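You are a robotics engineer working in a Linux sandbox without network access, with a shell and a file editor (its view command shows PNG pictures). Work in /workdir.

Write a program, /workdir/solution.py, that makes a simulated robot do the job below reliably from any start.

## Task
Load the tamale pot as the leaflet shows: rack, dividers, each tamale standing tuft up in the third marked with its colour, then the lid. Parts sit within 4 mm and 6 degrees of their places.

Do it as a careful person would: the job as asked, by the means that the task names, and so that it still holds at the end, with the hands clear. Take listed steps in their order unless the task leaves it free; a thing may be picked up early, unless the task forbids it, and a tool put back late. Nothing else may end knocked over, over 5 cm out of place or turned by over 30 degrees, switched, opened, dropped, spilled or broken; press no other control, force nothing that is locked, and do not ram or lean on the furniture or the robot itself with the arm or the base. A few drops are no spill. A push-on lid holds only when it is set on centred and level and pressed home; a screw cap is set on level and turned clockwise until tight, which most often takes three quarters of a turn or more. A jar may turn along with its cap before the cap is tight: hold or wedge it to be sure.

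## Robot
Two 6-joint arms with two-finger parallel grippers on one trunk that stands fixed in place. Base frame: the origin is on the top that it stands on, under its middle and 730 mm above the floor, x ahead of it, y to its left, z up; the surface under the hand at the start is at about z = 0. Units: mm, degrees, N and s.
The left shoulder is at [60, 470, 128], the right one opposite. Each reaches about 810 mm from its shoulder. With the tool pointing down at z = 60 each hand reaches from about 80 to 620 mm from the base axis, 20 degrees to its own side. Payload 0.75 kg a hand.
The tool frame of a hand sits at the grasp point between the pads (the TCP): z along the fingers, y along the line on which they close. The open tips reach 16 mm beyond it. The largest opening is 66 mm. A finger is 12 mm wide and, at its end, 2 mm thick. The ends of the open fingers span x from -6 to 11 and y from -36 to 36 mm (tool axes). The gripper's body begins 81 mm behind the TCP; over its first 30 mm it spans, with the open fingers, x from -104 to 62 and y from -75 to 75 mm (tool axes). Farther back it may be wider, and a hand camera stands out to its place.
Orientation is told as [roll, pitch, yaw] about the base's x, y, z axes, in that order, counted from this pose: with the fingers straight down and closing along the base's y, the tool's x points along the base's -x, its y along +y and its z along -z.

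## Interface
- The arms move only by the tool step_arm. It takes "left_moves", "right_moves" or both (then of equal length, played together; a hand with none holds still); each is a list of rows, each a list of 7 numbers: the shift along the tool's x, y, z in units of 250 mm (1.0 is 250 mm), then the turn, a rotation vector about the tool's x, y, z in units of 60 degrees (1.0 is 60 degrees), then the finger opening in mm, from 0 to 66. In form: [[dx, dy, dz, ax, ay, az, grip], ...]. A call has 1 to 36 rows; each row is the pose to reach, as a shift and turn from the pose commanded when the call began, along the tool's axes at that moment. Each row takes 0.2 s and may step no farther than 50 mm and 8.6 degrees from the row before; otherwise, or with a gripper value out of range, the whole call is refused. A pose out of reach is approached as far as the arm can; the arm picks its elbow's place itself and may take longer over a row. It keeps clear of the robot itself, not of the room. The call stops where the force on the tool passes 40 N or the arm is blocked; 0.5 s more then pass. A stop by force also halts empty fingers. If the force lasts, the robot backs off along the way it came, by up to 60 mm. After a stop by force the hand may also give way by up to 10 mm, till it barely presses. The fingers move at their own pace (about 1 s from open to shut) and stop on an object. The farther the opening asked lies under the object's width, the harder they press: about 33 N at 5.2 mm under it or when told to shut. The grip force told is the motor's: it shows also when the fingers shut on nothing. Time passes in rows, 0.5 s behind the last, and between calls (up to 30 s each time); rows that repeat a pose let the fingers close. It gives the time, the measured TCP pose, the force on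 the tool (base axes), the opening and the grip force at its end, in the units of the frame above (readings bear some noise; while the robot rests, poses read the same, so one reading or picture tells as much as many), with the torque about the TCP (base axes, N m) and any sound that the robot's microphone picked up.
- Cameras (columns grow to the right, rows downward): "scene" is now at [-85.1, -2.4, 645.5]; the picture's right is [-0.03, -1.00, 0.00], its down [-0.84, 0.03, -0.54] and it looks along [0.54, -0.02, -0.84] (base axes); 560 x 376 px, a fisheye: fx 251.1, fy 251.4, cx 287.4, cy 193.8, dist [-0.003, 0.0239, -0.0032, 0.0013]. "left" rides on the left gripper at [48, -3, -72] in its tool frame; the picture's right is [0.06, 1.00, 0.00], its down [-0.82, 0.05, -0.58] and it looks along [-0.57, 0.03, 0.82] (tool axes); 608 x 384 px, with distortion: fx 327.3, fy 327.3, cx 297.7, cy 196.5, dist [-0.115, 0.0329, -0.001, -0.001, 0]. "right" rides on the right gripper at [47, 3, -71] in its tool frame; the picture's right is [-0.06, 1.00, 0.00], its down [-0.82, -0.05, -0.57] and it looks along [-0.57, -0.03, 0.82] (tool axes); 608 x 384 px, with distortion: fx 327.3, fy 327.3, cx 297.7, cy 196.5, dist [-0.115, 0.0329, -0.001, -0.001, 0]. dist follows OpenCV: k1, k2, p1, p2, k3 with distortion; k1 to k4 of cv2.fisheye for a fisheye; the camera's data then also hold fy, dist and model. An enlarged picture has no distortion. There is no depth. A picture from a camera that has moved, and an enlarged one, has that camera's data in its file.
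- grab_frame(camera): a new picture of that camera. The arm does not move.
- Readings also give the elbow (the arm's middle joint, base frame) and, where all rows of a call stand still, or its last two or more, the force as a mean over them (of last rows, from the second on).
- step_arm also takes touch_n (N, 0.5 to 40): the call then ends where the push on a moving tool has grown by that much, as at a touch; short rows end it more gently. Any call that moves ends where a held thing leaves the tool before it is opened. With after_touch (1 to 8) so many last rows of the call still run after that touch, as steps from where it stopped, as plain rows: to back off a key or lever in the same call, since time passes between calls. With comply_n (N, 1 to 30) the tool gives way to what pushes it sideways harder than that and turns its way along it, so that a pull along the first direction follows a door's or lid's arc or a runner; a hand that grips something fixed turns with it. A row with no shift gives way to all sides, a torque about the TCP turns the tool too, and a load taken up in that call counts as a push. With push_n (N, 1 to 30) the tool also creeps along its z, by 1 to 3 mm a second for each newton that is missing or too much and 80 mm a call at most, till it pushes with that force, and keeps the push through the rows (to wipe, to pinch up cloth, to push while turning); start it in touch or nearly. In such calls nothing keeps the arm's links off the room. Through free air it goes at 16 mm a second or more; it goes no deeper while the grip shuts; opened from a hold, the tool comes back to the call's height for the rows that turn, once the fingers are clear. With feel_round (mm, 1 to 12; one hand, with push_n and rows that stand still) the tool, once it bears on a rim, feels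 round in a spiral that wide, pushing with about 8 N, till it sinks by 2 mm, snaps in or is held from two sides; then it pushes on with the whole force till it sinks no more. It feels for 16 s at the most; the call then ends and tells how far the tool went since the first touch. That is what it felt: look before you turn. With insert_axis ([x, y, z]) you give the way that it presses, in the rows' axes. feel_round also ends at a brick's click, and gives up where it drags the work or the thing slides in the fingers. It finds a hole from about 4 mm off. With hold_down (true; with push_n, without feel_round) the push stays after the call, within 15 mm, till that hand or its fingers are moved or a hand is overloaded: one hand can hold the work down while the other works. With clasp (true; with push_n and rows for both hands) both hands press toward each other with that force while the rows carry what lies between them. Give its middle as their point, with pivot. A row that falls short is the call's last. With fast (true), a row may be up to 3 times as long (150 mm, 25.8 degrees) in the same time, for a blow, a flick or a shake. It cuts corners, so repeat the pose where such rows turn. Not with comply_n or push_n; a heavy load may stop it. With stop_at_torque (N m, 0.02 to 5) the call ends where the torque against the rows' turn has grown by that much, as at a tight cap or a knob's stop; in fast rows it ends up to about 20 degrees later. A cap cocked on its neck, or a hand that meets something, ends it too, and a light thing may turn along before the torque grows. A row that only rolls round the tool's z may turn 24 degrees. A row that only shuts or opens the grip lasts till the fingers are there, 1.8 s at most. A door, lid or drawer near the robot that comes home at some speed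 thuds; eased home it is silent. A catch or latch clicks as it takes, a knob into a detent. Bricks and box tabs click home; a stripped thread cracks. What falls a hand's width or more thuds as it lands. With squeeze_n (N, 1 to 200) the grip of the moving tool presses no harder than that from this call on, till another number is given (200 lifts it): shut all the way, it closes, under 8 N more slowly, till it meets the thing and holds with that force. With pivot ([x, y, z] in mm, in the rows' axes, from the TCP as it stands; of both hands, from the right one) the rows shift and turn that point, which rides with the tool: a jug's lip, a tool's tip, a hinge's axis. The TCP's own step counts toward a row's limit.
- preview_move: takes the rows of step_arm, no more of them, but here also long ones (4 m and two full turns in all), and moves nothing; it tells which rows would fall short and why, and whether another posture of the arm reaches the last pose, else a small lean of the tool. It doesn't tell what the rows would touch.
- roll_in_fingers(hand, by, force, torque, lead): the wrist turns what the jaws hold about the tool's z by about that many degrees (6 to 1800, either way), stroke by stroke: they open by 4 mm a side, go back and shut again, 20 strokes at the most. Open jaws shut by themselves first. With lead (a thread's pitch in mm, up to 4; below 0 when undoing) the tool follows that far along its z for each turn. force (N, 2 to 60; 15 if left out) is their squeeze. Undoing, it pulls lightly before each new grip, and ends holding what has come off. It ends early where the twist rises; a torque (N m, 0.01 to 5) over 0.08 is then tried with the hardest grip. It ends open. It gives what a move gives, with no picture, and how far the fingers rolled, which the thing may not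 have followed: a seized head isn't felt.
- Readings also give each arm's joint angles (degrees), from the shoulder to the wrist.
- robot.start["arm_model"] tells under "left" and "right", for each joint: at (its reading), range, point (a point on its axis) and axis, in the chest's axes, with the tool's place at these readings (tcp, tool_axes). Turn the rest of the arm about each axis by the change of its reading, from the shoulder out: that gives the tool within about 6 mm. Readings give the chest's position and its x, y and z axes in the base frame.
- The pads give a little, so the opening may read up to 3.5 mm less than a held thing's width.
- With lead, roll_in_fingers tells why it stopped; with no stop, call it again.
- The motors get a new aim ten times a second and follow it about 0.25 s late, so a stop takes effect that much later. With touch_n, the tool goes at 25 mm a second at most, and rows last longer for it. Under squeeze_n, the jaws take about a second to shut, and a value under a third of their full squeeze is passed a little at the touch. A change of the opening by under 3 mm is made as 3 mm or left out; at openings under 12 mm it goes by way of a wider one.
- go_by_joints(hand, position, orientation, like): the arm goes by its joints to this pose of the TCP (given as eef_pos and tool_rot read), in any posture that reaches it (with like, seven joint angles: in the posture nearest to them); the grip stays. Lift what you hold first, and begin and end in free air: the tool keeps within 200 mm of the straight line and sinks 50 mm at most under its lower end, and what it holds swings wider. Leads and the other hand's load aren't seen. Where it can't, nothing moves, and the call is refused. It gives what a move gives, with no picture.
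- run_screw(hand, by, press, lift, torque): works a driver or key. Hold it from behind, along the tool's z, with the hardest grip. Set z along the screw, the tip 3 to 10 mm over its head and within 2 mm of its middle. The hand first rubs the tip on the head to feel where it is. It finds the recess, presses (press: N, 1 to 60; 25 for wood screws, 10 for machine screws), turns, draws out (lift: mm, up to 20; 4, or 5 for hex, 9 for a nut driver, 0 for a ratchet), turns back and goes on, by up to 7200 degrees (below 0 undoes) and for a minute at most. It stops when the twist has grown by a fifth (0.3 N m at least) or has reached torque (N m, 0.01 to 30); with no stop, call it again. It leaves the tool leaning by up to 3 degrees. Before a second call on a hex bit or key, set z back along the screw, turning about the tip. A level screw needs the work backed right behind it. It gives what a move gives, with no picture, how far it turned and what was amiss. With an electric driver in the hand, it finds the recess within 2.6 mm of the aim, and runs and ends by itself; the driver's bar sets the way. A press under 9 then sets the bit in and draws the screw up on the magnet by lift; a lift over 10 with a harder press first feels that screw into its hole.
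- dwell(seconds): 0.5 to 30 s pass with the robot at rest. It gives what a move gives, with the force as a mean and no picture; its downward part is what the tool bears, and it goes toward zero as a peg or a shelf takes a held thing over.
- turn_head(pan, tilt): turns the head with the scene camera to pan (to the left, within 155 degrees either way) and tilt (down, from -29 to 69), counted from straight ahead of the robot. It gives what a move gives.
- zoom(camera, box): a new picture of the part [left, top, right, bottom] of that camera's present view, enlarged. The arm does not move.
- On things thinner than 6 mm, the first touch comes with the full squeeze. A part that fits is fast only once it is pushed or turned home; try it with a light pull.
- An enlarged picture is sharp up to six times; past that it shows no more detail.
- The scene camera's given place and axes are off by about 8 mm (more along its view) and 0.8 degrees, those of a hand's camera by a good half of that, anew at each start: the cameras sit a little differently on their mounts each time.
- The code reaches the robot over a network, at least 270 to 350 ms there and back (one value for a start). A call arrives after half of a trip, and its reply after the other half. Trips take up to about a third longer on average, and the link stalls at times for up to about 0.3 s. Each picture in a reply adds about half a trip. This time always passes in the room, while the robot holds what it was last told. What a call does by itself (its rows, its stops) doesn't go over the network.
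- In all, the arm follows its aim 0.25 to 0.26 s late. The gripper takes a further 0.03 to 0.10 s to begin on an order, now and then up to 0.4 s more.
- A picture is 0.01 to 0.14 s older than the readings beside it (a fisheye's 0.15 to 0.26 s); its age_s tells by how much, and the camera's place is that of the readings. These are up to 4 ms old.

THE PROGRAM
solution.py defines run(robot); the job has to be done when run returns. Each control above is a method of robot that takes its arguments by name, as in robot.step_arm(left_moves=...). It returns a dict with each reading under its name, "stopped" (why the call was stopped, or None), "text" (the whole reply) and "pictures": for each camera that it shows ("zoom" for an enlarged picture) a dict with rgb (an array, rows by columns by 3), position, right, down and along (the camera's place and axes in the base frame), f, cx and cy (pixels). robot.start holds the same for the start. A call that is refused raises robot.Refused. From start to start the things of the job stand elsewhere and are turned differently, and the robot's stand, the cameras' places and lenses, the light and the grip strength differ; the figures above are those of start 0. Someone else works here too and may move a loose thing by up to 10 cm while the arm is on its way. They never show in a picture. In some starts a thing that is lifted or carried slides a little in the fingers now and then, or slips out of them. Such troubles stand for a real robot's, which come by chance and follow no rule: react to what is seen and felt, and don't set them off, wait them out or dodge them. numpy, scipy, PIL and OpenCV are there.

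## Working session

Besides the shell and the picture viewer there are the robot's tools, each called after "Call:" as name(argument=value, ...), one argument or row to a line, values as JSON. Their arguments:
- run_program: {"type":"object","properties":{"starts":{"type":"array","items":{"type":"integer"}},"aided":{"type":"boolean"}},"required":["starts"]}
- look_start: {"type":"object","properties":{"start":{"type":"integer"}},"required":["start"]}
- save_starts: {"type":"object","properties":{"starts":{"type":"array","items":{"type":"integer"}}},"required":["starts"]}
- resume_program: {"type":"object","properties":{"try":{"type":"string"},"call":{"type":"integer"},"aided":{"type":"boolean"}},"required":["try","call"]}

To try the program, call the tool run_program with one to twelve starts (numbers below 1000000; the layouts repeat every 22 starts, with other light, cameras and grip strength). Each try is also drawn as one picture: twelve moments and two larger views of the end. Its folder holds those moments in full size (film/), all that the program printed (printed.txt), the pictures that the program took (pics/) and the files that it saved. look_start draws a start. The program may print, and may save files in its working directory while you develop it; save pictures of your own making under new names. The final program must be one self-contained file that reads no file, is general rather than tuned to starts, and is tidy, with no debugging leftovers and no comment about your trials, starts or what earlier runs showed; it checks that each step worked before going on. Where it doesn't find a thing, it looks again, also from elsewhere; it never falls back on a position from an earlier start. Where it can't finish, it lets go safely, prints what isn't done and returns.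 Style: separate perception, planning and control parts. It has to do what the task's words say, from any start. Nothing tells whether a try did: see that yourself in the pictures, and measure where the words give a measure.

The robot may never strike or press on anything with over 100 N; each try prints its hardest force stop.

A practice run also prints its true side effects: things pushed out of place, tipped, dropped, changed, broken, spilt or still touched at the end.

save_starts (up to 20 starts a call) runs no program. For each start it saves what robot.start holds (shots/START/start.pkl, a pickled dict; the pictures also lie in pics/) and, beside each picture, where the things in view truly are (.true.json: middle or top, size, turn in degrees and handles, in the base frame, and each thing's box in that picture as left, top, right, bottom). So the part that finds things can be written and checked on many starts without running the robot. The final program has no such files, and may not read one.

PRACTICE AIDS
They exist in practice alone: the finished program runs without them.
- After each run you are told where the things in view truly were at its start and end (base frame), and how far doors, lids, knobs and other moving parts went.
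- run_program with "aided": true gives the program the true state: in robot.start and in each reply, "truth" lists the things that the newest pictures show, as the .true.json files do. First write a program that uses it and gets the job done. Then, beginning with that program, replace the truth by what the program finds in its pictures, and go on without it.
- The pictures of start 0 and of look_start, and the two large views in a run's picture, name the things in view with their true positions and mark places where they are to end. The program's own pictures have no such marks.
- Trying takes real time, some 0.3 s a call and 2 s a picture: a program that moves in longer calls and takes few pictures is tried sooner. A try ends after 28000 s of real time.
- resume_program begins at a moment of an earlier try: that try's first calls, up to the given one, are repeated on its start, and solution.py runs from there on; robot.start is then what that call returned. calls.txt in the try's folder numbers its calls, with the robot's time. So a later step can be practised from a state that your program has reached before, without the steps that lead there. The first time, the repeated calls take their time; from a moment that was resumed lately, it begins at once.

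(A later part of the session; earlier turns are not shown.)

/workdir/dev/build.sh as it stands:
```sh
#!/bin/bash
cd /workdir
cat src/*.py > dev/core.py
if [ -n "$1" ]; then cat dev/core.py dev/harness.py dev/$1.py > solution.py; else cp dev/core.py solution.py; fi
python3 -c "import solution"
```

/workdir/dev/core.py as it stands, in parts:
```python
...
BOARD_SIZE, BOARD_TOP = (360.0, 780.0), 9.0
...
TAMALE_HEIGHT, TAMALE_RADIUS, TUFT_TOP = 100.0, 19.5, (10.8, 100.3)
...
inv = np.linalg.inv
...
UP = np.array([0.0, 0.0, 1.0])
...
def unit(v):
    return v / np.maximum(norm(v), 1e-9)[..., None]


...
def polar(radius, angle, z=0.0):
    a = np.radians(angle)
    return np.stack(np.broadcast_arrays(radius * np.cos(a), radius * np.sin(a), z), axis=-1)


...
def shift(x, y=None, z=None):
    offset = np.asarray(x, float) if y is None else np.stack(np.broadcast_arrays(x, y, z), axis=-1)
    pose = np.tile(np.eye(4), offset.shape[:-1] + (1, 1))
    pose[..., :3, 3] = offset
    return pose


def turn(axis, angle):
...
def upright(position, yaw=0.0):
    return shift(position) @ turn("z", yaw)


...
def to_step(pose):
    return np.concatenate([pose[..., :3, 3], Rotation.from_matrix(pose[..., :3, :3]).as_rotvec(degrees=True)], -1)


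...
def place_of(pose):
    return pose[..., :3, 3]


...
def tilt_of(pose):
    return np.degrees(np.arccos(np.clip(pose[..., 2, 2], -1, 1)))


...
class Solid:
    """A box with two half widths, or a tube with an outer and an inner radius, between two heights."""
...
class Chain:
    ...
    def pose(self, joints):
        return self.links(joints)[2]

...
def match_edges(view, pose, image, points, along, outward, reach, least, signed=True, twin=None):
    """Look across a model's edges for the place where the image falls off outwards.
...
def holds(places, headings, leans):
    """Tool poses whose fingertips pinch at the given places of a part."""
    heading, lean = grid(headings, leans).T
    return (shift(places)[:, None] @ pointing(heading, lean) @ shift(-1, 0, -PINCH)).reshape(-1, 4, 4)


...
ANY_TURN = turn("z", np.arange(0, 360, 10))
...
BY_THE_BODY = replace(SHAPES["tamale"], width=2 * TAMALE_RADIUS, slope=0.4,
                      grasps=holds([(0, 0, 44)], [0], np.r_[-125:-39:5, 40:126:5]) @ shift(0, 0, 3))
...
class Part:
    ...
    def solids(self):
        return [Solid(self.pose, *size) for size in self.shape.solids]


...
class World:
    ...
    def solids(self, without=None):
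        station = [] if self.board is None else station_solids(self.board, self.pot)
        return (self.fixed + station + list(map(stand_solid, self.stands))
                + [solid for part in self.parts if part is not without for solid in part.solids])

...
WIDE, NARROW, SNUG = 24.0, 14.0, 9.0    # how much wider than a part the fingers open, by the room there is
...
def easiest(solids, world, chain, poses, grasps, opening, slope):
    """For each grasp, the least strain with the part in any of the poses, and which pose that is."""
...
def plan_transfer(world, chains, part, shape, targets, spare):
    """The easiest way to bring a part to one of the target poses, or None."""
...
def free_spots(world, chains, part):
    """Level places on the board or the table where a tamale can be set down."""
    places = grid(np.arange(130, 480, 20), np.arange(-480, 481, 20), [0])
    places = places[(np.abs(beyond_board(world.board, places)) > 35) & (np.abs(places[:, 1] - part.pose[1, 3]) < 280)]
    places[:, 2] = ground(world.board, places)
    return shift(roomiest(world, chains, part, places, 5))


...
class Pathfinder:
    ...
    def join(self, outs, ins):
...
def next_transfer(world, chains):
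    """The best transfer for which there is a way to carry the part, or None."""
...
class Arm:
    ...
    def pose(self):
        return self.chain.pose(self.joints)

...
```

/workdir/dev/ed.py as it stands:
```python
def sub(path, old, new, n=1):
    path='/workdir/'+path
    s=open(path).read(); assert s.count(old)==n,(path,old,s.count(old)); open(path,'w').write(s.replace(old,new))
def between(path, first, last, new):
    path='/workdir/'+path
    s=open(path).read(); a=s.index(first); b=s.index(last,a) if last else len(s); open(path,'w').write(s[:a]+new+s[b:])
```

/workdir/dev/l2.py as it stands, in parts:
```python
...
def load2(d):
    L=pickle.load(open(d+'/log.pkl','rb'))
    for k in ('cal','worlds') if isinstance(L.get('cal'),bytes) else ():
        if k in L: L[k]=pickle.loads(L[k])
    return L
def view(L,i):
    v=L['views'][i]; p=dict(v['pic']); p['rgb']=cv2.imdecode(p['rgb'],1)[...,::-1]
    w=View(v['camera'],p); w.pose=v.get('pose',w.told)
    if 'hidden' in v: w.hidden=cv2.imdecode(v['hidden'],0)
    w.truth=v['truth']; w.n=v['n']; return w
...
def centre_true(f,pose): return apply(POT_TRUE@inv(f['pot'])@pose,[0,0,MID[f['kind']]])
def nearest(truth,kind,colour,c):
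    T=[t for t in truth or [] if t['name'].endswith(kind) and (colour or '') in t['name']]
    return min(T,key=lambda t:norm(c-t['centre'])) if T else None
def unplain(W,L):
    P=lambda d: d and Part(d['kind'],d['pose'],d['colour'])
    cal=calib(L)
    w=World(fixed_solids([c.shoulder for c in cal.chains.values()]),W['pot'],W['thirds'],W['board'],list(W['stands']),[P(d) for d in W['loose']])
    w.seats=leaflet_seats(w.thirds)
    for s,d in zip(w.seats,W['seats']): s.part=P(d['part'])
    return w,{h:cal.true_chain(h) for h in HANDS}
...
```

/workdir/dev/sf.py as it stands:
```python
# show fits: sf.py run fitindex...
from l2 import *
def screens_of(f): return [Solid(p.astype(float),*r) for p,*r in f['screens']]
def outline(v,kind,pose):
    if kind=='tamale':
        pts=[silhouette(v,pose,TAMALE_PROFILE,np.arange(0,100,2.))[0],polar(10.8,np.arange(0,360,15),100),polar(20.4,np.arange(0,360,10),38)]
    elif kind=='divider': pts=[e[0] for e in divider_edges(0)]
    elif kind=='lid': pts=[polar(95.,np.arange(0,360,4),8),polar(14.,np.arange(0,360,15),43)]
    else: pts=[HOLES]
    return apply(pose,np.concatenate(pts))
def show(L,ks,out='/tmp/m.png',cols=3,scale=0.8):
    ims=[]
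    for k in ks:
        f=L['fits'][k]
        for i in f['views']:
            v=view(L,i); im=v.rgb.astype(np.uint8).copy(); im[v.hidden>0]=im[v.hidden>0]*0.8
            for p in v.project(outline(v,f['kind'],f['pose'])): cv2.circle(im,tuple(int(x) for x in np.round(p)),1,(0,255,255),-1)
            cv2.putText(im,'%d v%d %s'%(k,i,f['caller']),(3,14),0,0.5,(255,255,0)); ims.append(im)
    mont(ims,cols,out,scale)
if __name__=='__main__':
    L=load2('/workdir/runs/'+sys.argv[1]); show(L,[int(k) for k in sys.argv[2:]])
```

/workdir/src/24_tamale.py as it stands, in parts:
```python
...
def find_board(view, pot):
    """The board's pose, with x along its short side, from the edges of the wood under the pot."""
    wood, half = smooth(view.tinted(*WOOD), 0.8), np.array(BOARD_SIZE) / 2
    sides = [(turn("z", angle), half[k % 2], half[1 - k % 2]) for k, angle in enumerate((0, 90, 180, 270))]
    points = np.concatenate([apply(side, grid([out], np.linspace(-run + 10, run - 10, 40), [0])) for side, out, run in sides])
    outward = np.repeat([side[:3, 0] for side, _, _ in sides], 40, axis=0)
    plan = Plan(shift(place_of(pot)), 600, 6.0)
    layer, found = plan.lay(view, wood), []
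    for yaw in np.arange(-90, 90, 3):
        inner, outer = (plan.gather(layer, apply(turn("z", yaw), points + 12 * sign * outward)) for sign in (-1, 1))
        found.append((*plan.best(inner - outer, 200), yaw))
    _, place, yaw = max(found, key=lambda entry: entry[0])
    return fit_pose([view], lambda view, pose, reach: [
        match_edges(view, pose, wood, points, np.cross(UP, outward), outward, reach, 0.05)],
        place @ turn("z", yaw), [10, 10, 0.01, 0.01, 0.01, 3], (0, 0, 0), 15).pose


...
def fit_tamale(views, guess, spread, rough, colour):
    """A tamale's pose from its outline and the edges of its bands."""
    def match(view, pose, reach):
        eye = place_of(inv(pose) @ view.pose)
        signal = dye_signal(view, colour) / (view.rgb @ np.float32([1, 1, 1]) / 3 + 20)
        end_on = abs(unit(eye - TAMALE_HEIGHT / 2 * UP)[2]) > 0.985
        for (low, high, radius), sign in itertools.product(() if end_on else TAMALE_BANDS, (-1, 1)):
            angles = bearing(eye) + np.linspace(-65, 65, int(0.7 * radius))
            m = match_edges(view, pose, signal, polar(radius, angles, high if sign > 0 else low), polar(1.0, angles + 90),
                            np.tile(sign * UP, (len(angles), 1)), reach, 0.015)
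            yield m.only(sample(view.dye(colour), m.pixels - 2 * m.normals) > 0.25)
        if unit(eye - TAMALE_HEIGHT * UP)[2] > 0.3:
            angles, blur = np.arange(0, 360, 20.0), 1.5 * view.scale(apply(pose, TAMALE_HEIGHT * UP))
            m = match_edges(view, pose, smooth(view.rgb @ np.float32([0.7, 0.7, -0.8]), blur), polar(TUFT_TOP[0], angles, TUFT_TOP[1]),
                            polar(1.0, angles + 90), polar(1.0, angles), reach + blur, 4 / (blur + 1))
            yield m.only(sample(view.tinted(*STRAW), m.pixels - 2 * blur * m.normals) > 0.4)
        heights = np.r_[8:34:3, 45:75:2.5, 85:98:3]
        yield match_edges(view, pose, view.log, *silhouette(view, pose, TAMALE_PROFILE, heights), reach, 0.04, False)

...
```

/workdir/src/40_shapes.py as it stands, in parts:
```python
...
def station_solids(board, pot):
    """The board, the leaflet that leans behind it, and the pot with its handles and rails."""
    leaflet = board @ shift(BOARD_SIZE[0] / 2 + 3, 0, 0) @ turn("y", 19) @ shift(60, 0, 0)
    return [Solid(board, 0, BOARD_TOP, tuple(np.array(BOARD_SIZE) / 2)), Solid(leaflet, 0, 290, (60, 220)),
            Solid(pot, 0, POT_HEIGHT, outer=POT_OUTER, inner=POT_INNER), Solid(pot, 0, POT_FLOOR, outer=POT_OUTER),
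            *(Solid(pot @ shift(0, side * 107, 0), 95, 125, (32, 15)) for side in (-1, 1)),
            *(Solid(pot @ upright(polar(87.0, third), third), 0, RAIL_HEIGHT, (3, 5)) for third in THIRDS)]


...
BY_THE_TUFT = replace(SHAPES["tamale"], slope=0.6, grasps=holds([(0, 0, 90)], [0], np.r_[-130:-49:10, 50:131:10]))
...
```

```bash
cd /workdir && export OMP_NUM_THREADS=1; python3 dev/judge.py 024; grep -n '!!\|TAKE\|SURVEY' runs/024_start69/debug.txt | tail -12 | cut -c1-260; n=$(grep -n 'out of reach' runs/024_start69/debug.txt | head -1 | cut -d: -f1); sed -n "$((n-8)),$((n+6))p" runs/024_start69/debug.txt | cut -c1-220; echo; grep -n '!!\|TAKE\|SURVEY\|NONE' runs/024_start72/debug.txt | cut -c1-420 | head -24
```

```text
024_start68 pot [335.0, -4.0] -90.0 [1.4 2.4 0.9 3.2 1.  2.6 2.1 2.3 2.4 1.7 2.7 3.2] lid [0. 1. 0.]
024_start69 pot [332.0, -2.0] -90.0 [ 1.   0.6  1.4  0.1  2.   2.   1.5  0.8  1.2  0.9  2.4 38.6] lid [ 166.  353. -135.]
024_start70 pot [332.0, -2.0] -90.0 [3.2 0.6 1.4 2.  0.1 1.2 2.4 2.6 1.6 0.5 2.1 1. ] lid [ 1. -1.  0.]
024_start71 pot [332.0, -2.0] -90.0 [2.  1.4 1.8 0.1 2.3 1.2 1.3 0.5 3.  1.4 3.3 1.8] lid [1. 0. 0.]
024_start72 pot [332.0, -2.0] -90.0 [1.4 0.6 1.8 2.3 1.  1.4 3.3 1.5 1.  1.5 1.5 1.6] lid [1. 1. 0.]
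024_start73 pot [332.0, -1.0] -90.0 [0.  1.4 0.9 0.1 3.7 0.4 0.5 2.7 2.  0.7 2.4 2. ] lid [1. 0. 0.]
024_start74 pot [332.0, -2.0] -90.0 [1.  0.6 0.6 1.  1.  1.2 0.7 2.2 1.2 0.7 0.7 1.3] lid [1. 0. 0.]
024_start75 pot [332.0, -2.0] -90.0 [0.  0.6 0.6 0.1 1.  2.1 1.9 1.8 1.2 1.8 1.5 2.2] lid [2. 0. 0.]
024_start76 pot [332.0, -2.0] -90.0 [1.  0.9 1.4 0.1 3.5 1.6 2.4 3.6 0.2 0.9 1.8 1. ] lid [ 1. -1.  0.]
024_start77 pot [332.0, -2.0] -90.0 [0.  2.4 0.9 1.4 2.3 1.6 0.8 2.7 0.2 0.9 2.3 2.3] lid [1. 0. 0.]
[ 1.5  2.7  3.6 38.6]
269:#345 498s TAKE red tamale right  cost 8.5 lean 30 [ 251. -381.    9.] -> [395.  19.  38.]
293:#371 535s TAKE red tamale right  cost 5.2 lean 25 [ 360. -257.    9.] -> [354.  28.  38.]
317:#397 571s TAKE green tamale right PULL cost 17.5 lean 100 [131. -62.  19.] -> [ 114. -160.   19.]
330:#410 591s !! Setback: the right arm did not get through: out of reach
353:#442 632s SURVEY green tamale [388 -30  88]; lid [496 350  32]; green tamale [ 79 -53  19] lies MISSING -
354:#442 632s TAKE green tamale right  cost 7.6 lean 30 [390. -36.  38.] -> [395. -34.  37.]
376:#466 673s !! Setback: no green tamale is within reach
396:#494 706s SURVEY lid [496 350  31]; green tamale [ 79 -53  19] lies MISSING -
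397:#494 706s !! Setback: no green tamale is within reach
416:#520 741s SURVEY lid [496 350  32]; green tamale [ 79 -53  19] lies MISSING -
417:#520 741s !! Setback: no green tamale is within reach
418:#520 741s !! Not done, not in place: green tamale, lid
#402 580s     straight z 50 miss [0.1 0.5 0.4] [0.2 0.  0.3] w 34.8 F [-1.  -4.1  0.8]
#403 580s   fit54 take green tamale 37 0.95 x1 d [-0.7  0.2  0.2 -0.3  0.5 -0. ] true [ 79. -55.  19.] err [-0.9  3.  -1.3] tilt 90.9/90
#404 583s     straight z 26 miss [ 2.3 -0.   1.8] [ 0.3  0.  -0.3] w 34.0 F [  1.9 -12.4   8. ]
#405 584s     straight z 26 miss [2.6 0.6 0.9] [0.4 0.  0. ] w 34.0 F [  2.6 -11.3   5.7]
#406 585s     straight z 26 miss [2.6 0.6 0.9] [0.4 0.  0. ] w 33.7 F [  2.9 -12.1   6.7]
#407 586s     straight z 26 miss [2.6 0.6 0.7] [ 0.4  0.  -0.1] w 34.0 F [  0.8 -11.6   5.9]
#408 587s     straight z 26 miss [2.7 0.5 0.7] [ 0.1  0.1 -0.3] w 34.0 F [ 2.  -9.6  4.8]
#409 589s   grip 0 {'squeeze_n': 6} width 18.9 force 6.2
   [call 410: right hand out of reach, approached as far as the arm can: row 3 (row 3: the arm would meet the robot's body; short by 6.0 mm and 0.0 degrees)]
#410 591s !! Setback: the right arm did not get through: out of reach
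#412 595s   grip 28 {} width 26.3 force 0.0
#413 596s     straight z 50 miss [-1.2  1.8  5.1] [ 0.8 -0.2  0.4] w 27.8 F [ 0.4  5.3 -3.5]
#414 598s     straight z 91 miss [-1.1  2.5  4.1] [ 0.7 -0.4  0.3] w 34.8 F [-0.2  5.1 -1.4]
#416 606s     travel right [ 300. -560.  340.] miss [-1.4  0.2  2.1] w 34.8
#418 606s   pot v151 152 0.94 [ 0.  -0.1  0.1]

42:#123 231s SURVEY rack [176 281  58]; lid [419 289  30]; divider [ 446 -310   58]; divider [ 446 -240   58]; green tamale [ 266 -376   59]; red tamale [ 445 -379   59]; red tamale [  73 -274   19] lies; green tamale [ 248 -253   59]; pink tamale [ 199 -354   59]; pink tamale [ 369 -391   50]; pink tamale [182  51  59]; green tamale [ 32 -87  50]; red tamale [466  88  59] MISSING {'divider'}
43:#123 231s TAKE rack left  cost 3.7 lean 20 [176. 283.   5.] -> [329.   1.  12.]
69:#152 273s TAKE divider right  cost 4.3 lean 40 [ 444. -309.    9.] -> [376.   1.  38.]
96:#185 320s TAKE divider right  cost 4.5 lean 40 [ 444. -239.    9.] -> [306.  41.  38.]
122:#214 358s !! Setback: no divider is within reach
136:#249 413s SURVEY lid [419 289  30]; divider [ 446 -170   58]; green tamale [ 266 -376   59]; red tamale [ 445 -379   59]; red tamale [  73 -274   19] lies; green tamale [ 248 -253   59]; pink tamale [ 199 -354   59]; pink tamale [ 369 -391   50]; pink tamale [182  51  59]; green tamale [ 32 -87  50]; red tamale [467  86  59] MISSING -
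137:#249 413s TAKE divider right  cost 3.3 lean 5 [ 444. -169.    9.] -> [306. -40.  37.]
162:#277 452s TAKE green tamale right  cost 5.4 lean 30 [ 265. -374.    9.] -> [390. -25.  37.]
184:#301 487s TAKE pink tamale right  cost 5.8 lean 30 [ 197. -352.    9.] -> [276.  40.  37.]
206:#325 522s TAKE pink tamale left  cost 5.9 lean 30 [178.  53.   9.] -> [277. -39.  37.]
231:#353 568s TAKE pink tamale right  cost 4.3 lean 15 [ 368. -388.    0.] -> [289.   1.  37.]
254:#379 608s TAKE red tamale left  cost 5.8 lean 35 [463.  89.   9.] -> [390.  27.  37.]
277:#405 649s TAKE green tamale right  cost 7.2 lean 0 [ 246. -251.    9.] -> [322. -65.  37.]
300:#431 689s TAKE green tamale right  cost 8.7 lean 10 [ 29. -86.   0.] -> [350. -34.  37.]
303:#435 696s   fit48 take green tamale NONE 9 0.35 x5 d [ 0.5  1.6 -0.3  0.   0.1 -0. ] true [ 32. -87.  50.] err [ 1.3  0.9 -0.2] tilt 0.4/0
306:#437 699s !! Setback: the green tamale is not where it was
324:#465 731s SURVEY red tamale [389  23  88]; lid [419 289  30]; red tamale [ 445 -379   59]; red tamale [  73 -274   19] lies; green tamale [ 32 -87  50] MISSING -
325:#465 731s TAKE red tamale left  cost 7.8 lean 35 [385.  27.  38.] -> [390.  28.  37.]
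347:#489 775s TAKE red tamale right  cost 8.8 lean 30 [ 444. -376.    9.] -> [322.  66.  37.]
370:#515 815s TAKE red tamale right  cost 4.3 lean 45 [ 121. -273.   18.] -> [ 430. -480.    0.]
389:#535 853s TAKE red tamale right  cost 5.9 lean 25 [ 431. -479.   -2.] -> [349.  36.  37.]
416:#564 895s TAKE green tamale right  cost 11.4 lean 35 [ 29. -86.   0.] -> [350. -34.  37.]
460:#605 960s TAKE lid left  cost 4.5 lean 15 [415. 293.   9.] -> [330.   1. 144.]
483:#631 1002s !! Done: the pot is loaded and the lid is on.
```

```bash
cd /workdir/dev && export OMP_NUM_THREADS=1; sed -n 317,322p ../runs/024_start69/debug.txt | cut -c1-200; python3 - <<'EOF'
from sf import *
L=load2('/workdir/runs/024_start69'); show(L,[53,54],'/tmp/a.png',cols=3)
L=load2('/workdir/runs/024_start72'); show(L,[48],'/tmp/b.png',cols=3)
a,b=cv2.imread('/tmp/a.png'),cv2.imread('/tmp/b.png')
cv2.imwrite('/tmp/m.png',np.hstack([a[:,:972],b[:,:486]]))
EOF
cat p1.py
```

```text
#397 571s TAKE green tamale right PULL cost 17.5 lean 100 [131. -62.  19.] -> [ 114. -160.   19.]
#399 577s     travel right [ 54. -99.  88.] miss [-0.8  0.8  0.9] w 34.8
#400 577s   pot v147 155 0.96 [-0.  -0.2  0.1]
#401 577s   fit53 take green tamale 33 0.94 x1 d [ 3.4 -2.3  0.9 -0.1  0.7  0. ] true [ 79. -55.  19.] err [-0.7  3.6 -1.8] tilt 90.3/90
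#402 580s     straight z 50 miss [0.1 0.5 0.4] [0.2 0.  0.3] w 34.8 F [-1.  -4.1  0.8]
#403 580s   fit54 take green tamale 37 0.95 x1 d [-0.7  0.2  0.2 -0.3  0.5 -0. ] true [ 79. -55.  19.] err [-0.9  3.  -1.3] tilt 90.9/90
from lg import *
import json
class Old(Chain): pass
C=cals(); cal=C[RUNS[1]]
chains={}
for h,c in cal.chains.items(): c.read_shoulder=c.shoulder; c.offsets=np.zeros(6); chains[h]=c
def truth_of(n):
    T=[]
    for f in glob.glob(f'/workdir/shots/{n}/pics/*.true.json'):
        d=json.load(open(f)); d=d if isinstance(d,list) else d.get('things',d)
        for t in d:
            if not any(u['name']==t['name'] and norm(np.array(u['centre'])-t['centre'])<10 for u in T): T.append(t)
    return T
def world_of(T):
    w=World(fixed_solids([c.shoulder for c in chains.values()]),POT_TRUE,dict(pink=180,red=60,green=-60),upright([337,-2,0]))
    w.seats=leaflet_seats(w.thirds)
    for t in T:
        c=np.array(t['centre'],float)
        if 'rack' in t['name']: w.loose.append(Part('rack',upright(c-[0,0,54],t['yaw']+90)))
        elif 'lid' in t['name']: w.loose.append(Part('lid',upright(c-[0,0,21.5])))
        elif 'divider' in t['name']: w.loose.append(Part('divider',upright(c-[0,0,49]))); w.stands.append(w.loose[-1].pose)
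        elif t['name'].endswith('tamale'): w.loose.append(Part('tamale',tamale_truth(t),t['name'].split()[0]))
    for c in COLOURS:
        if w.missing(c+' tamale'): w.loose.append(Part('tamale',shift(470,0,9),c))
    return w
def plan_way(s,ch,q,goal,op,p=None,g=None): return Pathfinder(s,ch,op,p,g).way(q,goal)
PARK={h:shift(300,sg*560,340)@pointing(sg*20,10) for h,sg in (('left',1),('right',-1))}
def sim(n,verbose=True,noisy=False):
    rng=np.random.default_rng(n); CH={h:c.corrected(rng.normal(0,1,6)*[.7,.5,.5,2.5,2,2.5],rng.normal(0,1,3)*[3,3,1]) if noisy else c for h,c in chains.items()}
    w=world_of(truth_of(n%22)); rng.shuffle(w.loose); q={h:CH[h].joints(PARK[h]) for h in CH}; t00=time.time(); worst=0; moves=0
    while w.open_seats and moves<30:
        t0=time.time(); pl=next_transfer(w,CH); moves+=1
        if not pl: print(n,'NO PLAN',[(p.name,place_of(p.pose)) for p in w.loose]); break
        p=pl.part; ch=CH[pl.hand]; t1=time.time()
        a=pl.source@pl.grasp; b=pl.target@pl.grasp; sh=pl.shape; pull=sh is BY_THE_TUFT
        w1=plan_way(w.solids(),ch,q[pl.hand],backed(a,STAND_OFF),pl.opening)
        load=balls(apply(inv(pl.grasp),sh.balls[:,:3]),sh.balls[:,3])
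        w2=[] if pull else plan_way(w.solids(p),ch,ch.joints(raised(a,35)),raised(b,hover_height(w,pl.target)),sh.width,p,pl.grasp)
        ga=arm_clearance(w.solids(),ch,ch.joints(a)[None],pl.opening)[0]; gb=arm_clearance(w.solids(p),ch,ch.joints(b)[None],sh.width+SNUG)[0]
        def ws(x): return 'NOWAY' if x is None else '/'.join(str(len(l)) for l in x)
        worst=max(worst,pl.cost)
        if verbose or w1 is None or w2 is None or pl.cost>10 or pull or (not pl.seat and (tilt_of(pl.target)>45 or not p.lies)): print(n,'%-12s %-5s %s cost %.1f lean %3.0f roll %.0f op %d'%(p.name,pl.hand,'PULL' if pull else 'seat' if pl.seat else 'lay' if tilt_of(pl.target)>45 else 'stand',pl.cost,180-tilt_of(pl.grasp),np.degrees(np.arcsin(abs(a[2,1]))),pl.opening),np.round(place_of(pl.source)),'%.1f'%ga,'->',np.round(place_of(pl.target)),'%.1f'%gb,ws(w1),ws(w2),'%.1f %.1f'%(t1-t0,time.time()-t1))
        p.trail+=(p.pose,); p.pose=pl.target@(np.eye(4) if not noisy or pl.seat else shift(*rng.normal(0,2,2),0) if tilt_of(pl.target)<45 else np.eye(4)); q[pl.hand]=ch.joints(backed(b,STAND_OFF))
        if pl.seat: w.loose.remove(p); pl.seat.part=p
    print(n,'done %d moves %.0fs worst %.1f failed %d'%(moves,time.time()-t00,worst,len(w.failed)),flush=True)
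if __name__=='__main__':
    for n in sys.argv[2:]: sim(int(n),sys.argv[1]=='v',int(n)>=22)
```

View /tmp/m.png

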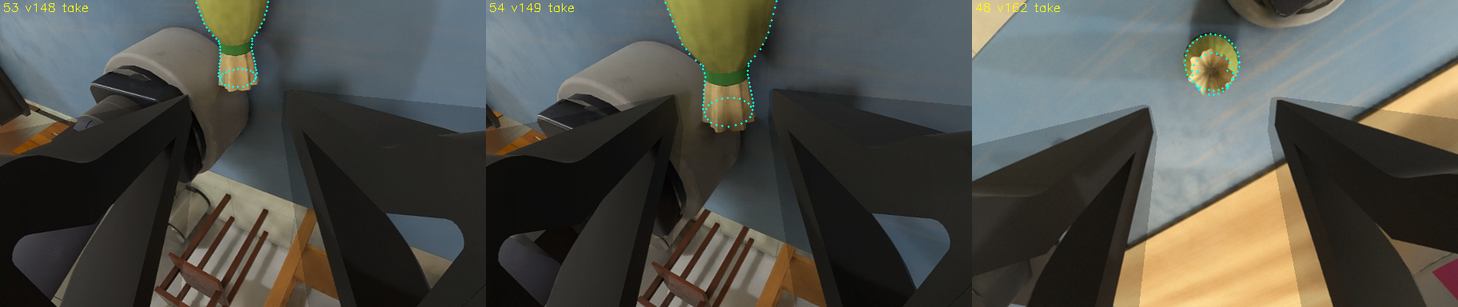

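View /workdir/runs/024_start69/film.png

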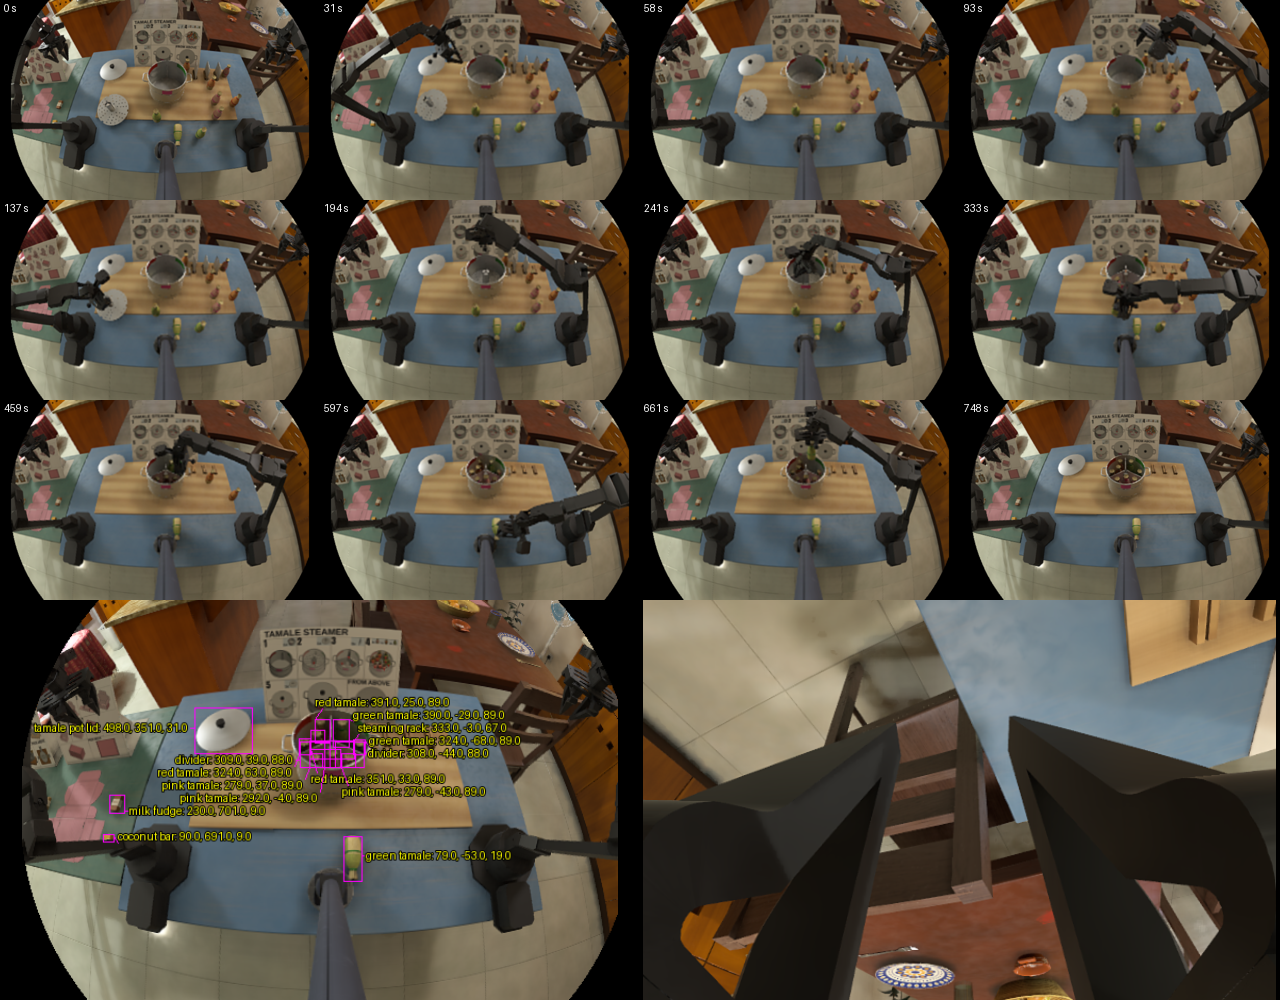

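```bash
cd /workdir/dev && export OMP_NUM_THREADS=1; cat > /tmp/t6.py <<'EOF'
import sys; sys.path.insert(0,'/workdir/dev')
from sf import *
L=load2('/workdir/runs/024_start69')
w,ch=unplain(L['worlds'][-1][1],L)
p=[p for p in w.loose if p.kind=='tamale'][0]; print(p.pose)
for h,width in ((90,21),(44,39),(34,39),(24,39),(16,39)):
  for spare in (WIDE,NARROW):
    leans=np.r_[-130:-39:10,40:131:10]
    G=holds([(0,0,h)],[0],leans)@shift(0,0,3*(h<80))
    for hand,c in ch.items():
        t,s=easiest(w.solids(),w,c,p.pose@ANY_TURN,G,width+spare,0.6)
        if np.isfinite(t).any(): print(h,spare,hand,' '.join('%d:%.1f(r%.0f)'%(l,x,np.degrees(np.arcsin(abs((p.pose@ANY_TURN[k]@g)[2,1])))) for l,x,k,g in zip(leans,t,s,G) if np.isfinite(x)))
EOF
python3 /tmp/t6.py; grep -h 'PULL' ../runs/0*/debug.txt | cut -c1-150
```

```text
[[ -0.    -0.02  -1.   130.81]
 [  0.    -1.     0.02 -59.  ]
 [ -1.    -0.     0.    18.94]
 [  0.     0.     0.     1.  ]]
44 24.0 left -100:2.5(r0) -90:6.4(r0) 120:10.4(r0) 130:4.1(r0)
44 24.0 right -110:6.1(r10) -100:2.4(r0) -90:4.6(r10) -80:7.1(r10) 110:5.9(r10) 120:3.2(r0) 130:4.1(r0)
44 14.0 left -100:2.8(r0) -90:6.4(r0) 120:10.4(r0) 130:4.1(r0)
44 14.0 right -110:6.1(r10) -100:2.7(r0) -90:4.2(r10) -80:5.8(r10) -70:12.3(r20) 80:9.2(r20) 90:8.2(r20) 100:10.3(r20) 110:5.4(r10) 120:3.2(r0) 130:4.1(r0)
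34 24.0 left -100:3.0(r0) -90:2.9(r0) 120:3.3(r0)
34 24.0 right -100:2.9(r0) -90:2.4(r0) -80:5.2(r10) 110:5.9(r10) 120:3.2(r0) 130:6.5(r10)
34 14.0 left -100:3.0(r0) -90:2.9(r0) 120:3.3(r0)
34 14.0 right -110:10.1(r20) -100:2.9(r0) -90:2.7(r0) -80:4.8(r10) -70:12.4(r20) 90:8.3(r20) 100:10.4(r20) 110:5.4(r10) 120:3.2(r0) 130:5.9(r10)
24 24.0 left -90:2.4(r0) 120:3.3(r0)
24 24.0 right -100:4.8(r10) -90:2.4(r0) -80:5.2(r10) 100:10.0(r10) 110:4.3(r0) 120:3.2(r0) 130:6.5(r10)
24 14.0 left -90:2.8(r0) 120:3.3(r0)
24 14.0 right -110:10.1(r20) -100:4.4(r10) -90:2.7(r0) -80:4.8(r10) -70:12.5(r20) 90:8.4(r20) 100:10.0(r10) 110:4.3(r0) 120:3.2(r0) 130:6.4(r10)
16 24.0 left -90:2.4(r0) 110:5.9(r0) 120:4.5(r0)
16 24.0 right -100:5.4(r10) -90:2.4(r0) -80:4.1(r0) -70:5.9(r10) 100:5.4(r10) 110:3.0(r0) 120:4.4(r0)
16 14.0 left -90:2.8(r0) 110:5.9(r0) 120:4.5(r0)
16 14.0 right -100:5.4(r10) -90:2.7(r0) -80:4.1(r0) -70:5.3(r10) 90:8.4(r20) 100:4.9(r10) 110:3.1(r0) 120:4.4(r0)
#372 607s TAKE green tamale right PULL cost 11.0 lean 90 [ 129. -338.   20.] -> [  79. -251.   20.]
#366 593s TAKE green tamale right PULL cost 6.5 lean 50 [ 199. -426.   20.] -> [ 293. -460.   20.]
#384 619s TAKE green tamale right PULL cost 6.3 lean 100 [ 132. -100.   19.] -> [ 143. -159.   19.]
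#979 1582s TAKE green tamale right PULL cost 6.0 lean 70 [ 141. -152.   19.] -> [  91. -239.   19.]
#397 634s TAKE green tamale right PULL cost 10.9 lean 130 [134. -59.  19.] -> [  84. -146.   19.]
#457 728s TAKE green tamale right PULL cost 11.6 lean 110 [134. -59.  19.] -> [  84. -146.   19.]
#489 770s TAKE green tamale right PULL cost 11.9 lean 80 [134. -59.  19.] -> [  84. -146.   19.]
#521 828s TAKE green tamale right PULL cost 11.9 lean 120 [134. -61.  19.] -> [  84. -147.   19.]
#555 884s TAKE green tamale right PULL cost 12.9 lean 110 [134. -61.  19.] -> [  84. -147.   19.]
#587 938s TAKE green tamale right PULL cost 13.2 lean 120 [134. -61.  19.] -> [  84. -147.   19.]
#619 991s TAKE green tamale right PULL cost 16.4 lean 90 [134. -61.  19.] -> [  84. -147.   19.]
#651 1045s TAKE green tamale right PULL cost 31.1 lean 130 [134. -61.  19.] -> [  84. -147.   19.]
#685 1101s TAKE green tamale right PULL cost 31.9 lean 120 [134. -61.  19.] -> [  84. -147.   19.]
#719 1157s TAKE green tamale right PULL cost 33.0 lean 100 [134. -61.  19.] -> [  84. -147.   19.]
#751 1210s TAKE green tamale right PULL cost 51.1 lean 130 [134. -61.  19.] -> [  84. -147.   19.]
#785 1267s TAKE green tamale right PULL cost 51.9 lean 120 [134. -61.  19.] -> [  84. -147.   19.]
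#418 738s TAKE green tamale right PULL cost 6.0 lean 60 [ 124. -110.   19.] -> [  94. -162.   19.]
#433 768s TAKE green tamale right PULL cost 5.7 lean 70 [  92. -155.   21.] -> [  62. -207.   21.]
#405 618s TAKE green tamale right PULL cost 6.0 lean 70 [ 122. -138.   19.] -> [  76. -176.   19.]
#420 643s TAKE green tamale right PULL cost 7.3 lean 90 [  75. -175.   17.] -> [  85. -234.   17.]
#421 636s TAKE green tamale right PULL cost 7.7 lean 120 [ 123. -313.   19.] -> [ 153. -261.   19.]
#419 631s TAKE pink tamale right PULL cost 7.0 lean 50 [ 212. -427.   20.] -> [ 312. -427.   20.]
#434 657s TAKE green tamale right PULL cost 5.9 lean 70 [ 126. -137.   20.] -> [  80. -176.   20.]
#495 760s TAKE green tamale right PULL cost 5.8 lean 70 [  79. -165.   21.] -> [  90. -224.   21.]
#439 668s TAKE red tamale right PULL cost 7.2 lean 50 [ 211. -414.   19.] -> [ 268. -434.   19.]
#419 629s TAKE pink tamale left PULL cost 11.1 lean 100 [134.  75.  20.] -> [ 84. 162.  20.]
#458 682s TAKE pink tamale left PULL cost 13.3 lean 130 [134.  75.  20.] -> [ 84. 162.  20.]
#497 740s TAKE pink tamale left PULL cost 16.1 lean 80 [134.  75.  20.] -> [ 84. 162.  20.]
#512 774s TAKE pink tamale left PULL cost 5.5 lean 70 [ 84. 141.  30.] -> [ 94. 200.  30.]
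#471 746s TAKE green tamale right PULL cost 13.6 lean 90 [ 125. -337.   20.] -> [  75. -251.   20.]
#384 566s TAKE green tamale right PULL cost 7.2 lean 50 [ 200. -423.   20.] -> [ 260. -423.   20.]
#399 588s TAKE green tamale right PULL cost 6.7 lean 110 [132. -98.  19.] -> [  82. -185.   19.]
#439 627s TAKE green tamale right PULL cost 19.9 lean 100 [133. -61.  19.] -> [ 116. -159.   19.]
#458 655s TAKE green tamale right PULL cost 7.0 lean 90 [ 115. -153.   18.] -> [  59. -173.   18.]
#473 676s TAKE green tamale right PULL cost 7.3 lean 90 [  57. -169.   19.] -> [  87. -221.   19.]
#457 718s TAKE green tamale right PULL cost 13.7 lean 90 [ 125. -337.   20.] -> [  75. -251.   20.]
#432 667s TAKE pink tamale left PULL cost 12.2 lean 80 [133.  74.  20.] -> [ 83. 161.  20.]
#449 700s TAKE pink tamale left PULL cost 5.6 lean 70 [ 80. 140.  30.] -> [ 50. 192.  30.]
#428 663s TAKE green tamale right PULL cost 6.0 lean 50 [ 123. -140.   19.] -> [  77. -179.   19.]
#446 698s TAKE green tamale right PULL cost 7.5 lean 90 [  77. -171.   17.] -> [  88. -230.   17.]
#476 724s TAKE green tamale right PULL cost 13.7 lean 90 [ 125. -338.   20.] -> [  75. -251.   20.]
#418 612s TAKE green tamale right PULL cost 9.0 lean 90 [ 123. -312.   19.] -> [  73. -225.   19.]
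#421 675s TAKE red tamale right PULL cost 7.3 lean 50 [ 211. -411.   19.] -> [ 267. -432.   19.]
#425 657s TAKE pink tamale left PULL cost 12.1 lean 80 [133.  74.  20.] -> [ 83. 161.  20.]
#442 690s TAKE pink tamale left PULL cost 5.6 lean 70 [ 83. 153.  26.] -> [ 93. 212.  26.]
#406 600s TAKE green tamale right PULL cost 6.1 lean 50 [ 122. -140.   19.] -> [  76. -179.   19.]
#422 629s TAKE green tamale right PULL cost 7.6 lean 90 [  74. -177.   16.] -> [  84. -236.   16.]
#437 689s TAKE green tamale right PULL cost 13.8 lean 90 [ 124. -338.   20.] -> [  74. -251.   20.]
#472 758s TAKE green tamale right PULL cost 7.2 lean 50 [ 200. -426.   20.] -> [ 260. -426.   20.]
#487 785s TAKE green tamale right PULL cost 6.7 lean 110 [ 134. -100.   19.] -> [  84. -187.   19.]
#597 972s TAKE green tamale right PULL cost 6.7 lean 90 [  85. -178.   18.] -> [  55. -230.   18.]
#397 571s TAKE green tamale right PULL cost 17.5 lean 100 [131. -62.  19.] -> [ 114. -160.   19.]
#486 750s TAKE pink tamale left PULL cost 12.1 lean 80 [132.  76.  20.] -> [ 82. 162.  20.]
#503 783s TAKE pink tamale left PULL cost 5.5 lean 70 [ 83. 142.  31.] -> [ 53. 194.  31.]
#397 617s TAKE green tamale right PULL cost 6.1 lean 50 [ 122. -137.   19.] -> [  76. -176.   19.]
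#413 645s TAKE green tamale right PULL cost 7.0 lean 90 [  76. -172.   18.] -> [  86. -231.   18.]
```

```bash
cd /workdir/dev && export OMP_NUM_THREADS=1; cat > /tmp/t6.py <<'EOF'
import sys; sys.path.insert(0,'/workdir/dev')
from sf import *
L=load2('/workdir/runs/024_start69')
w,ch=unplain(L['worlds'][-1][1],L)
p=[p for p in w.loose if p.kind=='tamale'][0]
spots=free_spots(w,ch,p); print(place_of(spots))
laid = turn("z", np.arange(0, 360, 30)) @ shift(-TAMALE_HEIGHT / 2, 0, TAMALE_RADIUS) @ turn("y", 90)
for spot in list(spots)+list(shift(np.array([[450,-480,0],[330,-470,0],[330,-300,9],[330,470,0]]))):
    row=[]
    for pose in laid:
        moved=replace(p,pose=spot@pose); after=replace(w,loose=[moved if o is p else o for o in w.loose])
        a=plan_transfer(w,ch,p,BY_THE_BODY,moved.pose[None],WIDE); b=plan_transfer(after,ch,moved,BY_THE_BODY,spot[None],WIDE)
        row.append('%4.1f/%4.1f'%(a.cost if a else 0,b.cost if b else 0))
    print(place_of(spot),' '.join(row))
EOF
time python3 /tmp/t6.py
```

```text
[]
[ 450. -480.    0.]  8.3/ 4.7  5.5/ 4.5  5.1/ 4.5 10.5/ 4.4 11.8/ 4.6  4.7/ 5.3  4.5/ 9.0  4.5/ 5.0  4.6/ 6.7  4.8/ 7.8  5.1/ 0.0  5.6/ 7.6
[ 330. -470.    0.]  8.4/ 4.2  5.5/ 4.4  5.1/ 4.4  4.8/ 4.5  4.6/ 4.6  4.5/ 5.1  4.5/ 8.8  4.5/ 5.1  4.6/ 4.6  4.8/ 4.3  5.1/ 4.2  5.5/ 5.0
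[ 330. -300.    9.] 10.0/ 9.4 15.0/ 9.5 10.1/ 9.4  9.6/10.6  9.3/ 9.0  9.0/ 9.2  8.9/ 9.7  8.9/ 0.0  8.9/ 9.3  9.0/ 8.6  9.2/ 8.4  9.5/ 8.9
[330. 470.   0.]  0.0/ 4.3  5.6/ 4.2  5.2/ 5.1  4.9/10.1  4.7/ 5.4  4.6/ 5.2  4.6/10.1  4.6/ 5.2  4.7/ 4.7  4.9/ 4.5  5.2/ 4.6  5.6/ 4.5
real	0m27.693s
user	0m26.441s
sys	0m0.942s
```

```bash
cd /workdir/dev && export OMP_NUM_THREADS=1; cat > /tmp/t6.py <<'EOF'
import sys; sys.path.insert(0,'/workdir/dev')
from sf import *
for r in ('024_start69','023_start67','021_start22'):
    L=load2('/workdir/runs/'+r)
    w,ch=unplain(L['worlds'][-1][1],L); print(to_step(w.board), to_step(w.pot))
print(w.solids()[13].bounds)
EOF
python3 /tmp/t6.py; cat ../src/22_pot.py
```

```text
[339.89  -2.64   9.03   0.     0.    -0.02] [334.28  -7.38   9.    -0.    -0.     0.08]
[335.39  -5.84   9.    -0.    -0.    -0.39] [335.9   -6.88   9.    -0.    -0.    -0.34]
[339.47  -3.4    8.97   0.    -0.    -0.73] [334.85  -4.79   9.     0.    -0.    -0.88]
(array([ 154.48, -395.68,    8.97]), array([524.46, 388.87,  17.97]))
# ======================================================================================
# Perception: the pot, and the calibration of cameras and arms on it
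# ======================================================================================

def dye_signal(view, colour):
    """An image that falls off at the edges of a mark or a band."""
    weights = {"pink": (0.5, -1.0, 0.5), "red": (0.7, -1.2, 0.3), "green": (-0.9, 1.0, -0.1)}[colour]
    return view.rgb @ np.float32(weights)


def find_pot(view, near, radius, yaws, orders):
    """Search for the three marks. Gives the pot's rough pose and the angle of each colour's third."""
    plan = Plan(shift(near[0], near[1], BOARD_TOP), radius + POT_OUTER, 3.0)
    layers = {colour: smooth(plan.lay(view, view.dye(colour), MARK_LEVEL), 1.0) for colour in COLOURS}
    best = (1.3, None, None)
    for yaw, thirds in itertools.product(yaws, orders):
        arcs = [plan.gather(layers[colour], polar(POT_INNER, yaw + angle + np.linspace(-22, 22, 23)))
                for colour, angle in thirds.items()]
        score, pose = plan.best(np.sqrt(np.maximum(arcs, 0)).sum(0), radius)
        if score > best[0]:
            best = (score, pose @ turn("z", yaw), thirds)
    return best[1:]


def mark_outline(middle, radius, half, low, high):
    """Points round a mark, with the directions along its edge and out of it."""
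    across, heights = middle + np.linspace(-half + 1.5, half - 1.5, int(half)), np.linspace(low + 2, high - 2, 11)
    parts = []
    for height, sign in ((low, -1), (high, 1)):
        parts.append((polar(radius, across, height), polar(1.0, across + 90), np.tile(sign * UP, (len(across), 1))))
    for sign in (-1, 1):
        angles = np.full(len(heights), middle + sign * half)
        parts.append((polar(radius, angles, heights), np.tile(UP, (len(heights), 1)), polar(sign, angles + 90)))
    return [np.concatenate(part) for part in zip(*parts)]


def past_pot(points, eye):
    """Whether the pot's wall leaves points in view of an eye above its rim; all in the pot's frame."""
    share = np.clip((POT_HEIGHT - points[..., 2:]) / np.maximum(eye[2] - points[..., 2:], 1.0), 0, 1)
    start, way = points[..., :2], (share * (eye - points))[..., :2]
    nearest = start + way * np.clip(-(start * way).sum(-1) / (norm(way) ** 2 + 1e-6), 0, 1)[..., None]
    return (norm(nearest) > POT_OUTER) | ((norm(start) < POT_OUTER) & (norm(start + way) < POT_INNER - 1)) | (share[..., 0] == 0)


def fit_pot(views, guess, thirds, spread, rough):
    """The pot's pose from the edges of its marks."""

    def match(view, pose, reach):
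        eye = place_of(inv(pose) @ view.pose)
        for (colour, middle), size in itertools.product(thirds.items(), (MARK_INSIDE, MARK_OUTSIDE)):
            points, along, outward = mark_outline(middle, *size)
            facing = (unit(points * [1, 1, 0]) * unit(eye - points)).sum(-1)
            seen = (facing < -0.25) & past_pot(points, eye) if size is MARK_INSIDE else facing > 0.25
            m = match_edges(view, pose, dye_signal(view, colour), points[seen], along[seen], outward[seen], reach, 1.5)
            yield m.only(sample(view.dye(colour), m.pixels - 3 * m.normals) > 0.4)

    return fit_pose(views, match, guess, spread, (0, 0, MARK_LEVEL), rough)


class Calibration:
    """Errors of the arms' readings and of the cameras' mounts, solved from sightings of the pot."""

    # How large the errors usually are. For an arm: its camera's mount, its joints, its shoulder's place.
    ARM_SPREAD = [3.5, 3.5, 6.5, 0.3, 0.3, 0.3, 1.0, 0.6, 0.6, 3, 2, 3, 3.5, 3.5, 1.5]
    SPREADS = {"scene": [5, 5, 9, 0.5, 0.5, 0.5], "left": ARM_SPREAD, "right": ARM_SPREAD,
               "pot": [30, 30, 0.3, 0.01, 0.01, 10]}
    NOISE = np.diag([0.2, 0.2, 0.2, 0.06, 0.06, 0.06]) ** 2

    def __init__(self, chains, mounts):
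        self.chains, self.mounts = chains, mounts
        self.errors = {name: np.zeros(len(spread)) for name, spread in self.SPREADS.items()}
        self.first_pot, self.sightings = np.eye(4), []

    @property
    def pot(self):
        return self.first_pot @ from_step(self.errors["pot"])

    def mount(self, hand):
        return self.mounts[hand] @ from_step(self.errors[hand][:6])

    def true_chain(self, hand):
        return self.chains[hand].corrected(self.errors[hand][6:12], self.errors[hand][12:])

    def camera_pose(self, camera, told):
        if camera == "scene":
            return told @ from_step(self.errors[camera])
        read, chain = self.chains[camera].joints(told @ inv(self.mounts[camera])), self.true_chain(camera)
        return chain.pose(read + chain.offsets) @ self.mount(camera)

    def add(self, view, fit):
        weight = np.linalg.cholesky(inv(2 * inv(fit.information) + self.NOISE)).T
        self.sightings.append((view.camera, view.told, shift(0, 0, -MARK_LEVEL) @ inv(fit.pose) @ view.pose, weight))
        self.solve()

    def misfits(self):
        marks, misfits = self.pot @ shift(0, 0, MARK_LEVEL), []
        for camera, group in itertools.groupby(self.sightings, key=lambda sighting: sighting[0]):
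            _, told, seen, weight = map(np.array, zip(*group))
            misfits.append((weight @ to_step(seen @ inv(self.camera_pose(camera, told)) @ marks)[..., None])[..., 0])
        return np.concatenate(misfits)

    def solve(self):
        spreads = np.concatenate(list(self.SPREADS.values()))
        cuts = np.cumsum([len(spread) for spread in self.SPREADS.values()])[:-1]

        def residuals(scaled):
            self.errors = dict(zip(self.SPREADS, np.split(scaled * spreads, cuts)))
            misfits = self.misfits()
            return np.concatenate([(misfits / (1 + (norm(misfits)[:, None] / 5) ** 2) ** 0.25).ravel(), scaled])

        start = np.concatenate(list(self.errors.values())) / spreads
        residuals(least_squares(residuals, start, method="lm", ftol=1e-4).x)
```

```bash
cd /workdir && export OMP_NUM_THREADS=1 && cat > /tmp/t7.py <<'EOF'
import sys,glob; sys.path.insert(0,'/workdir/dev')
from sf import *
for d in sorted(glob.glob('/workdir/runs/02[1234]*')):
    L=load2(d)
    for k,f in enumerate(L['fits']):
        if f['kind']!='tamale' or len(f['views'])!=1: continue
        e=unit(place_of(inv(f['guess'])@L['views'][f['views'][0]]['pose'])-50*UP)[2]
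        if e<0.98: continue
        v=view(L,f['views'][0]); v.screens=screens_of(f)
        r=fit_tamale([v],f['guess'],f['spread'],f['rough'],f['colour']); c=centre_true(f,r.pose); t=nearest(v.truth,'tamale',f['colour'],c)
        print(d[-11:],k,f['caller'],'%.0f'%np.degrees(np.arccos(e)),f['support'],round(f['share'],2),'->',r.support,round(r.share,2),centre_true(f,f['pose'])-t['centre'],c-t['centre'])
EOF
python3 - <<'EOF'
import sys; sys.path.insert(0,'dev')
from ed import *
sub('src/40_shapes.py','''    leaflet = board @ shift(BOARD_SIZE[0] / 2 + 3, 0, 0) @ turn("y", 19) @ shift(60, 0, 0)
    return [Solid(board, 0, BOARD_TOP, ''','''    leaflet = board @ shift(BOARD_SIZE[0] / 2 + 3, 0, -BOARD_TOP) @ turn("y", 19) @ shift(60, 0, 0)
    return [Solid(board, -BOARD_TOP, 0, ''')
sub('src/24_tamale.py','''"""The board's pose, with x along''','''"""The pose of the board's top, with x along''')
sub('src/24_tamale.py','''        end_on = abs(unit(eye - TAMALE_HEIGHT / 2 * UP)[2]) > 0.985
''','''        end_on = abs(unit(eye - TAMALE_HEIGHT / 2 * UP)[2]) > 0.985
        if end_on:
            angles = np.arange(0, 360, 10.0)
            yield match_edges(view, pose, view.log, polar(TAMALE_RADIUS + 0.5, angles, 42), polar(1.0, angles + 90),
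                              polar(1.0, angles), reach, 0.04, False)
''')
sub('dev/p1.py','upright([337,-2,0])','upright([337,-2,9])')
EOF
dev/build.sh none; python3 /tmp/t7.py; cat > /tmp/t6.py <<'EOF'
import sys; sys.path.insert(0,'/workdir/dev')
from sf import *
L=load2('/workdir/runs/024_start69')
w,ch=unplain(L['worlds'][-1][1],L)
for i in range(4):
    t0=time.time(); pl=next_transfer(w,ch); p=pl.part
    print(p.name,pl.hand,pl.shape is BY_THE_TUFT,'cost %.1f lean %.0f'%(pl.cost,180-tilt_of(pl.grasp)),place_of(pl.source),place_of(pl.target),tilt_of(pl.target),time.time()-t0)
    p.trail+=(p.pose,); p.pose=pl.target
    if pl.seat: break
EOF
python3 /tmp/t6.py
```

```text
023_start53 61 take 4 23 0.38 -> 38 0.68 [ 0.77 -0.19  0.5 ] [ 1.15 -1.18 -0.47]
023_start53 62 take 8 33 0.47 -> 42 0.64 [ 0.53 -0.75  0.37] [ 0.91 -1.56 -0.71]
023_start53 65 check 4 15 0.25 -> 43 0.77 [ 0.2  -0.01 -0.59] [ 0.18 -0.16 -0.08]
023_start64 64 take 6 30 0.44 -> 43 0.67 [ 0.41 -0.94  1.97] [ 1.19 -0.72 -0.42]
023_start64 65 take 10 33 0.43 -> 38 0.53 [ 0.23 -0.49  0.97] [ 0.11 -0.54  0.97]
023_start64 67 check 6 24 0.34 -> 39 0.6 [ 0.01  1.02 -2.29] [ 0.72  0.59 -1.82]
024_start72 48 take 6 9 0.35 -> 36 0.64 [ 1.27  0.88 -0.23] [ 0.53 -0.06 -0.95]
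green tamale right False cost 7.5 lean 100 [130.81 -59.    18.94] [ 313.3 -215.    28.5] 90.0 8.30696964263916
green tamale right False cost 5.7 lean 50 [ 313.3 -215.    28.5] [ 210. -280.    9.] 0.0 1.3242638111114502
green tamale right False cost 4.4 lean 15 [ 210. -280.    9.] [354.52 -42.34  37.5 ] 0.00034623863649617734 0.26743316650390625
```

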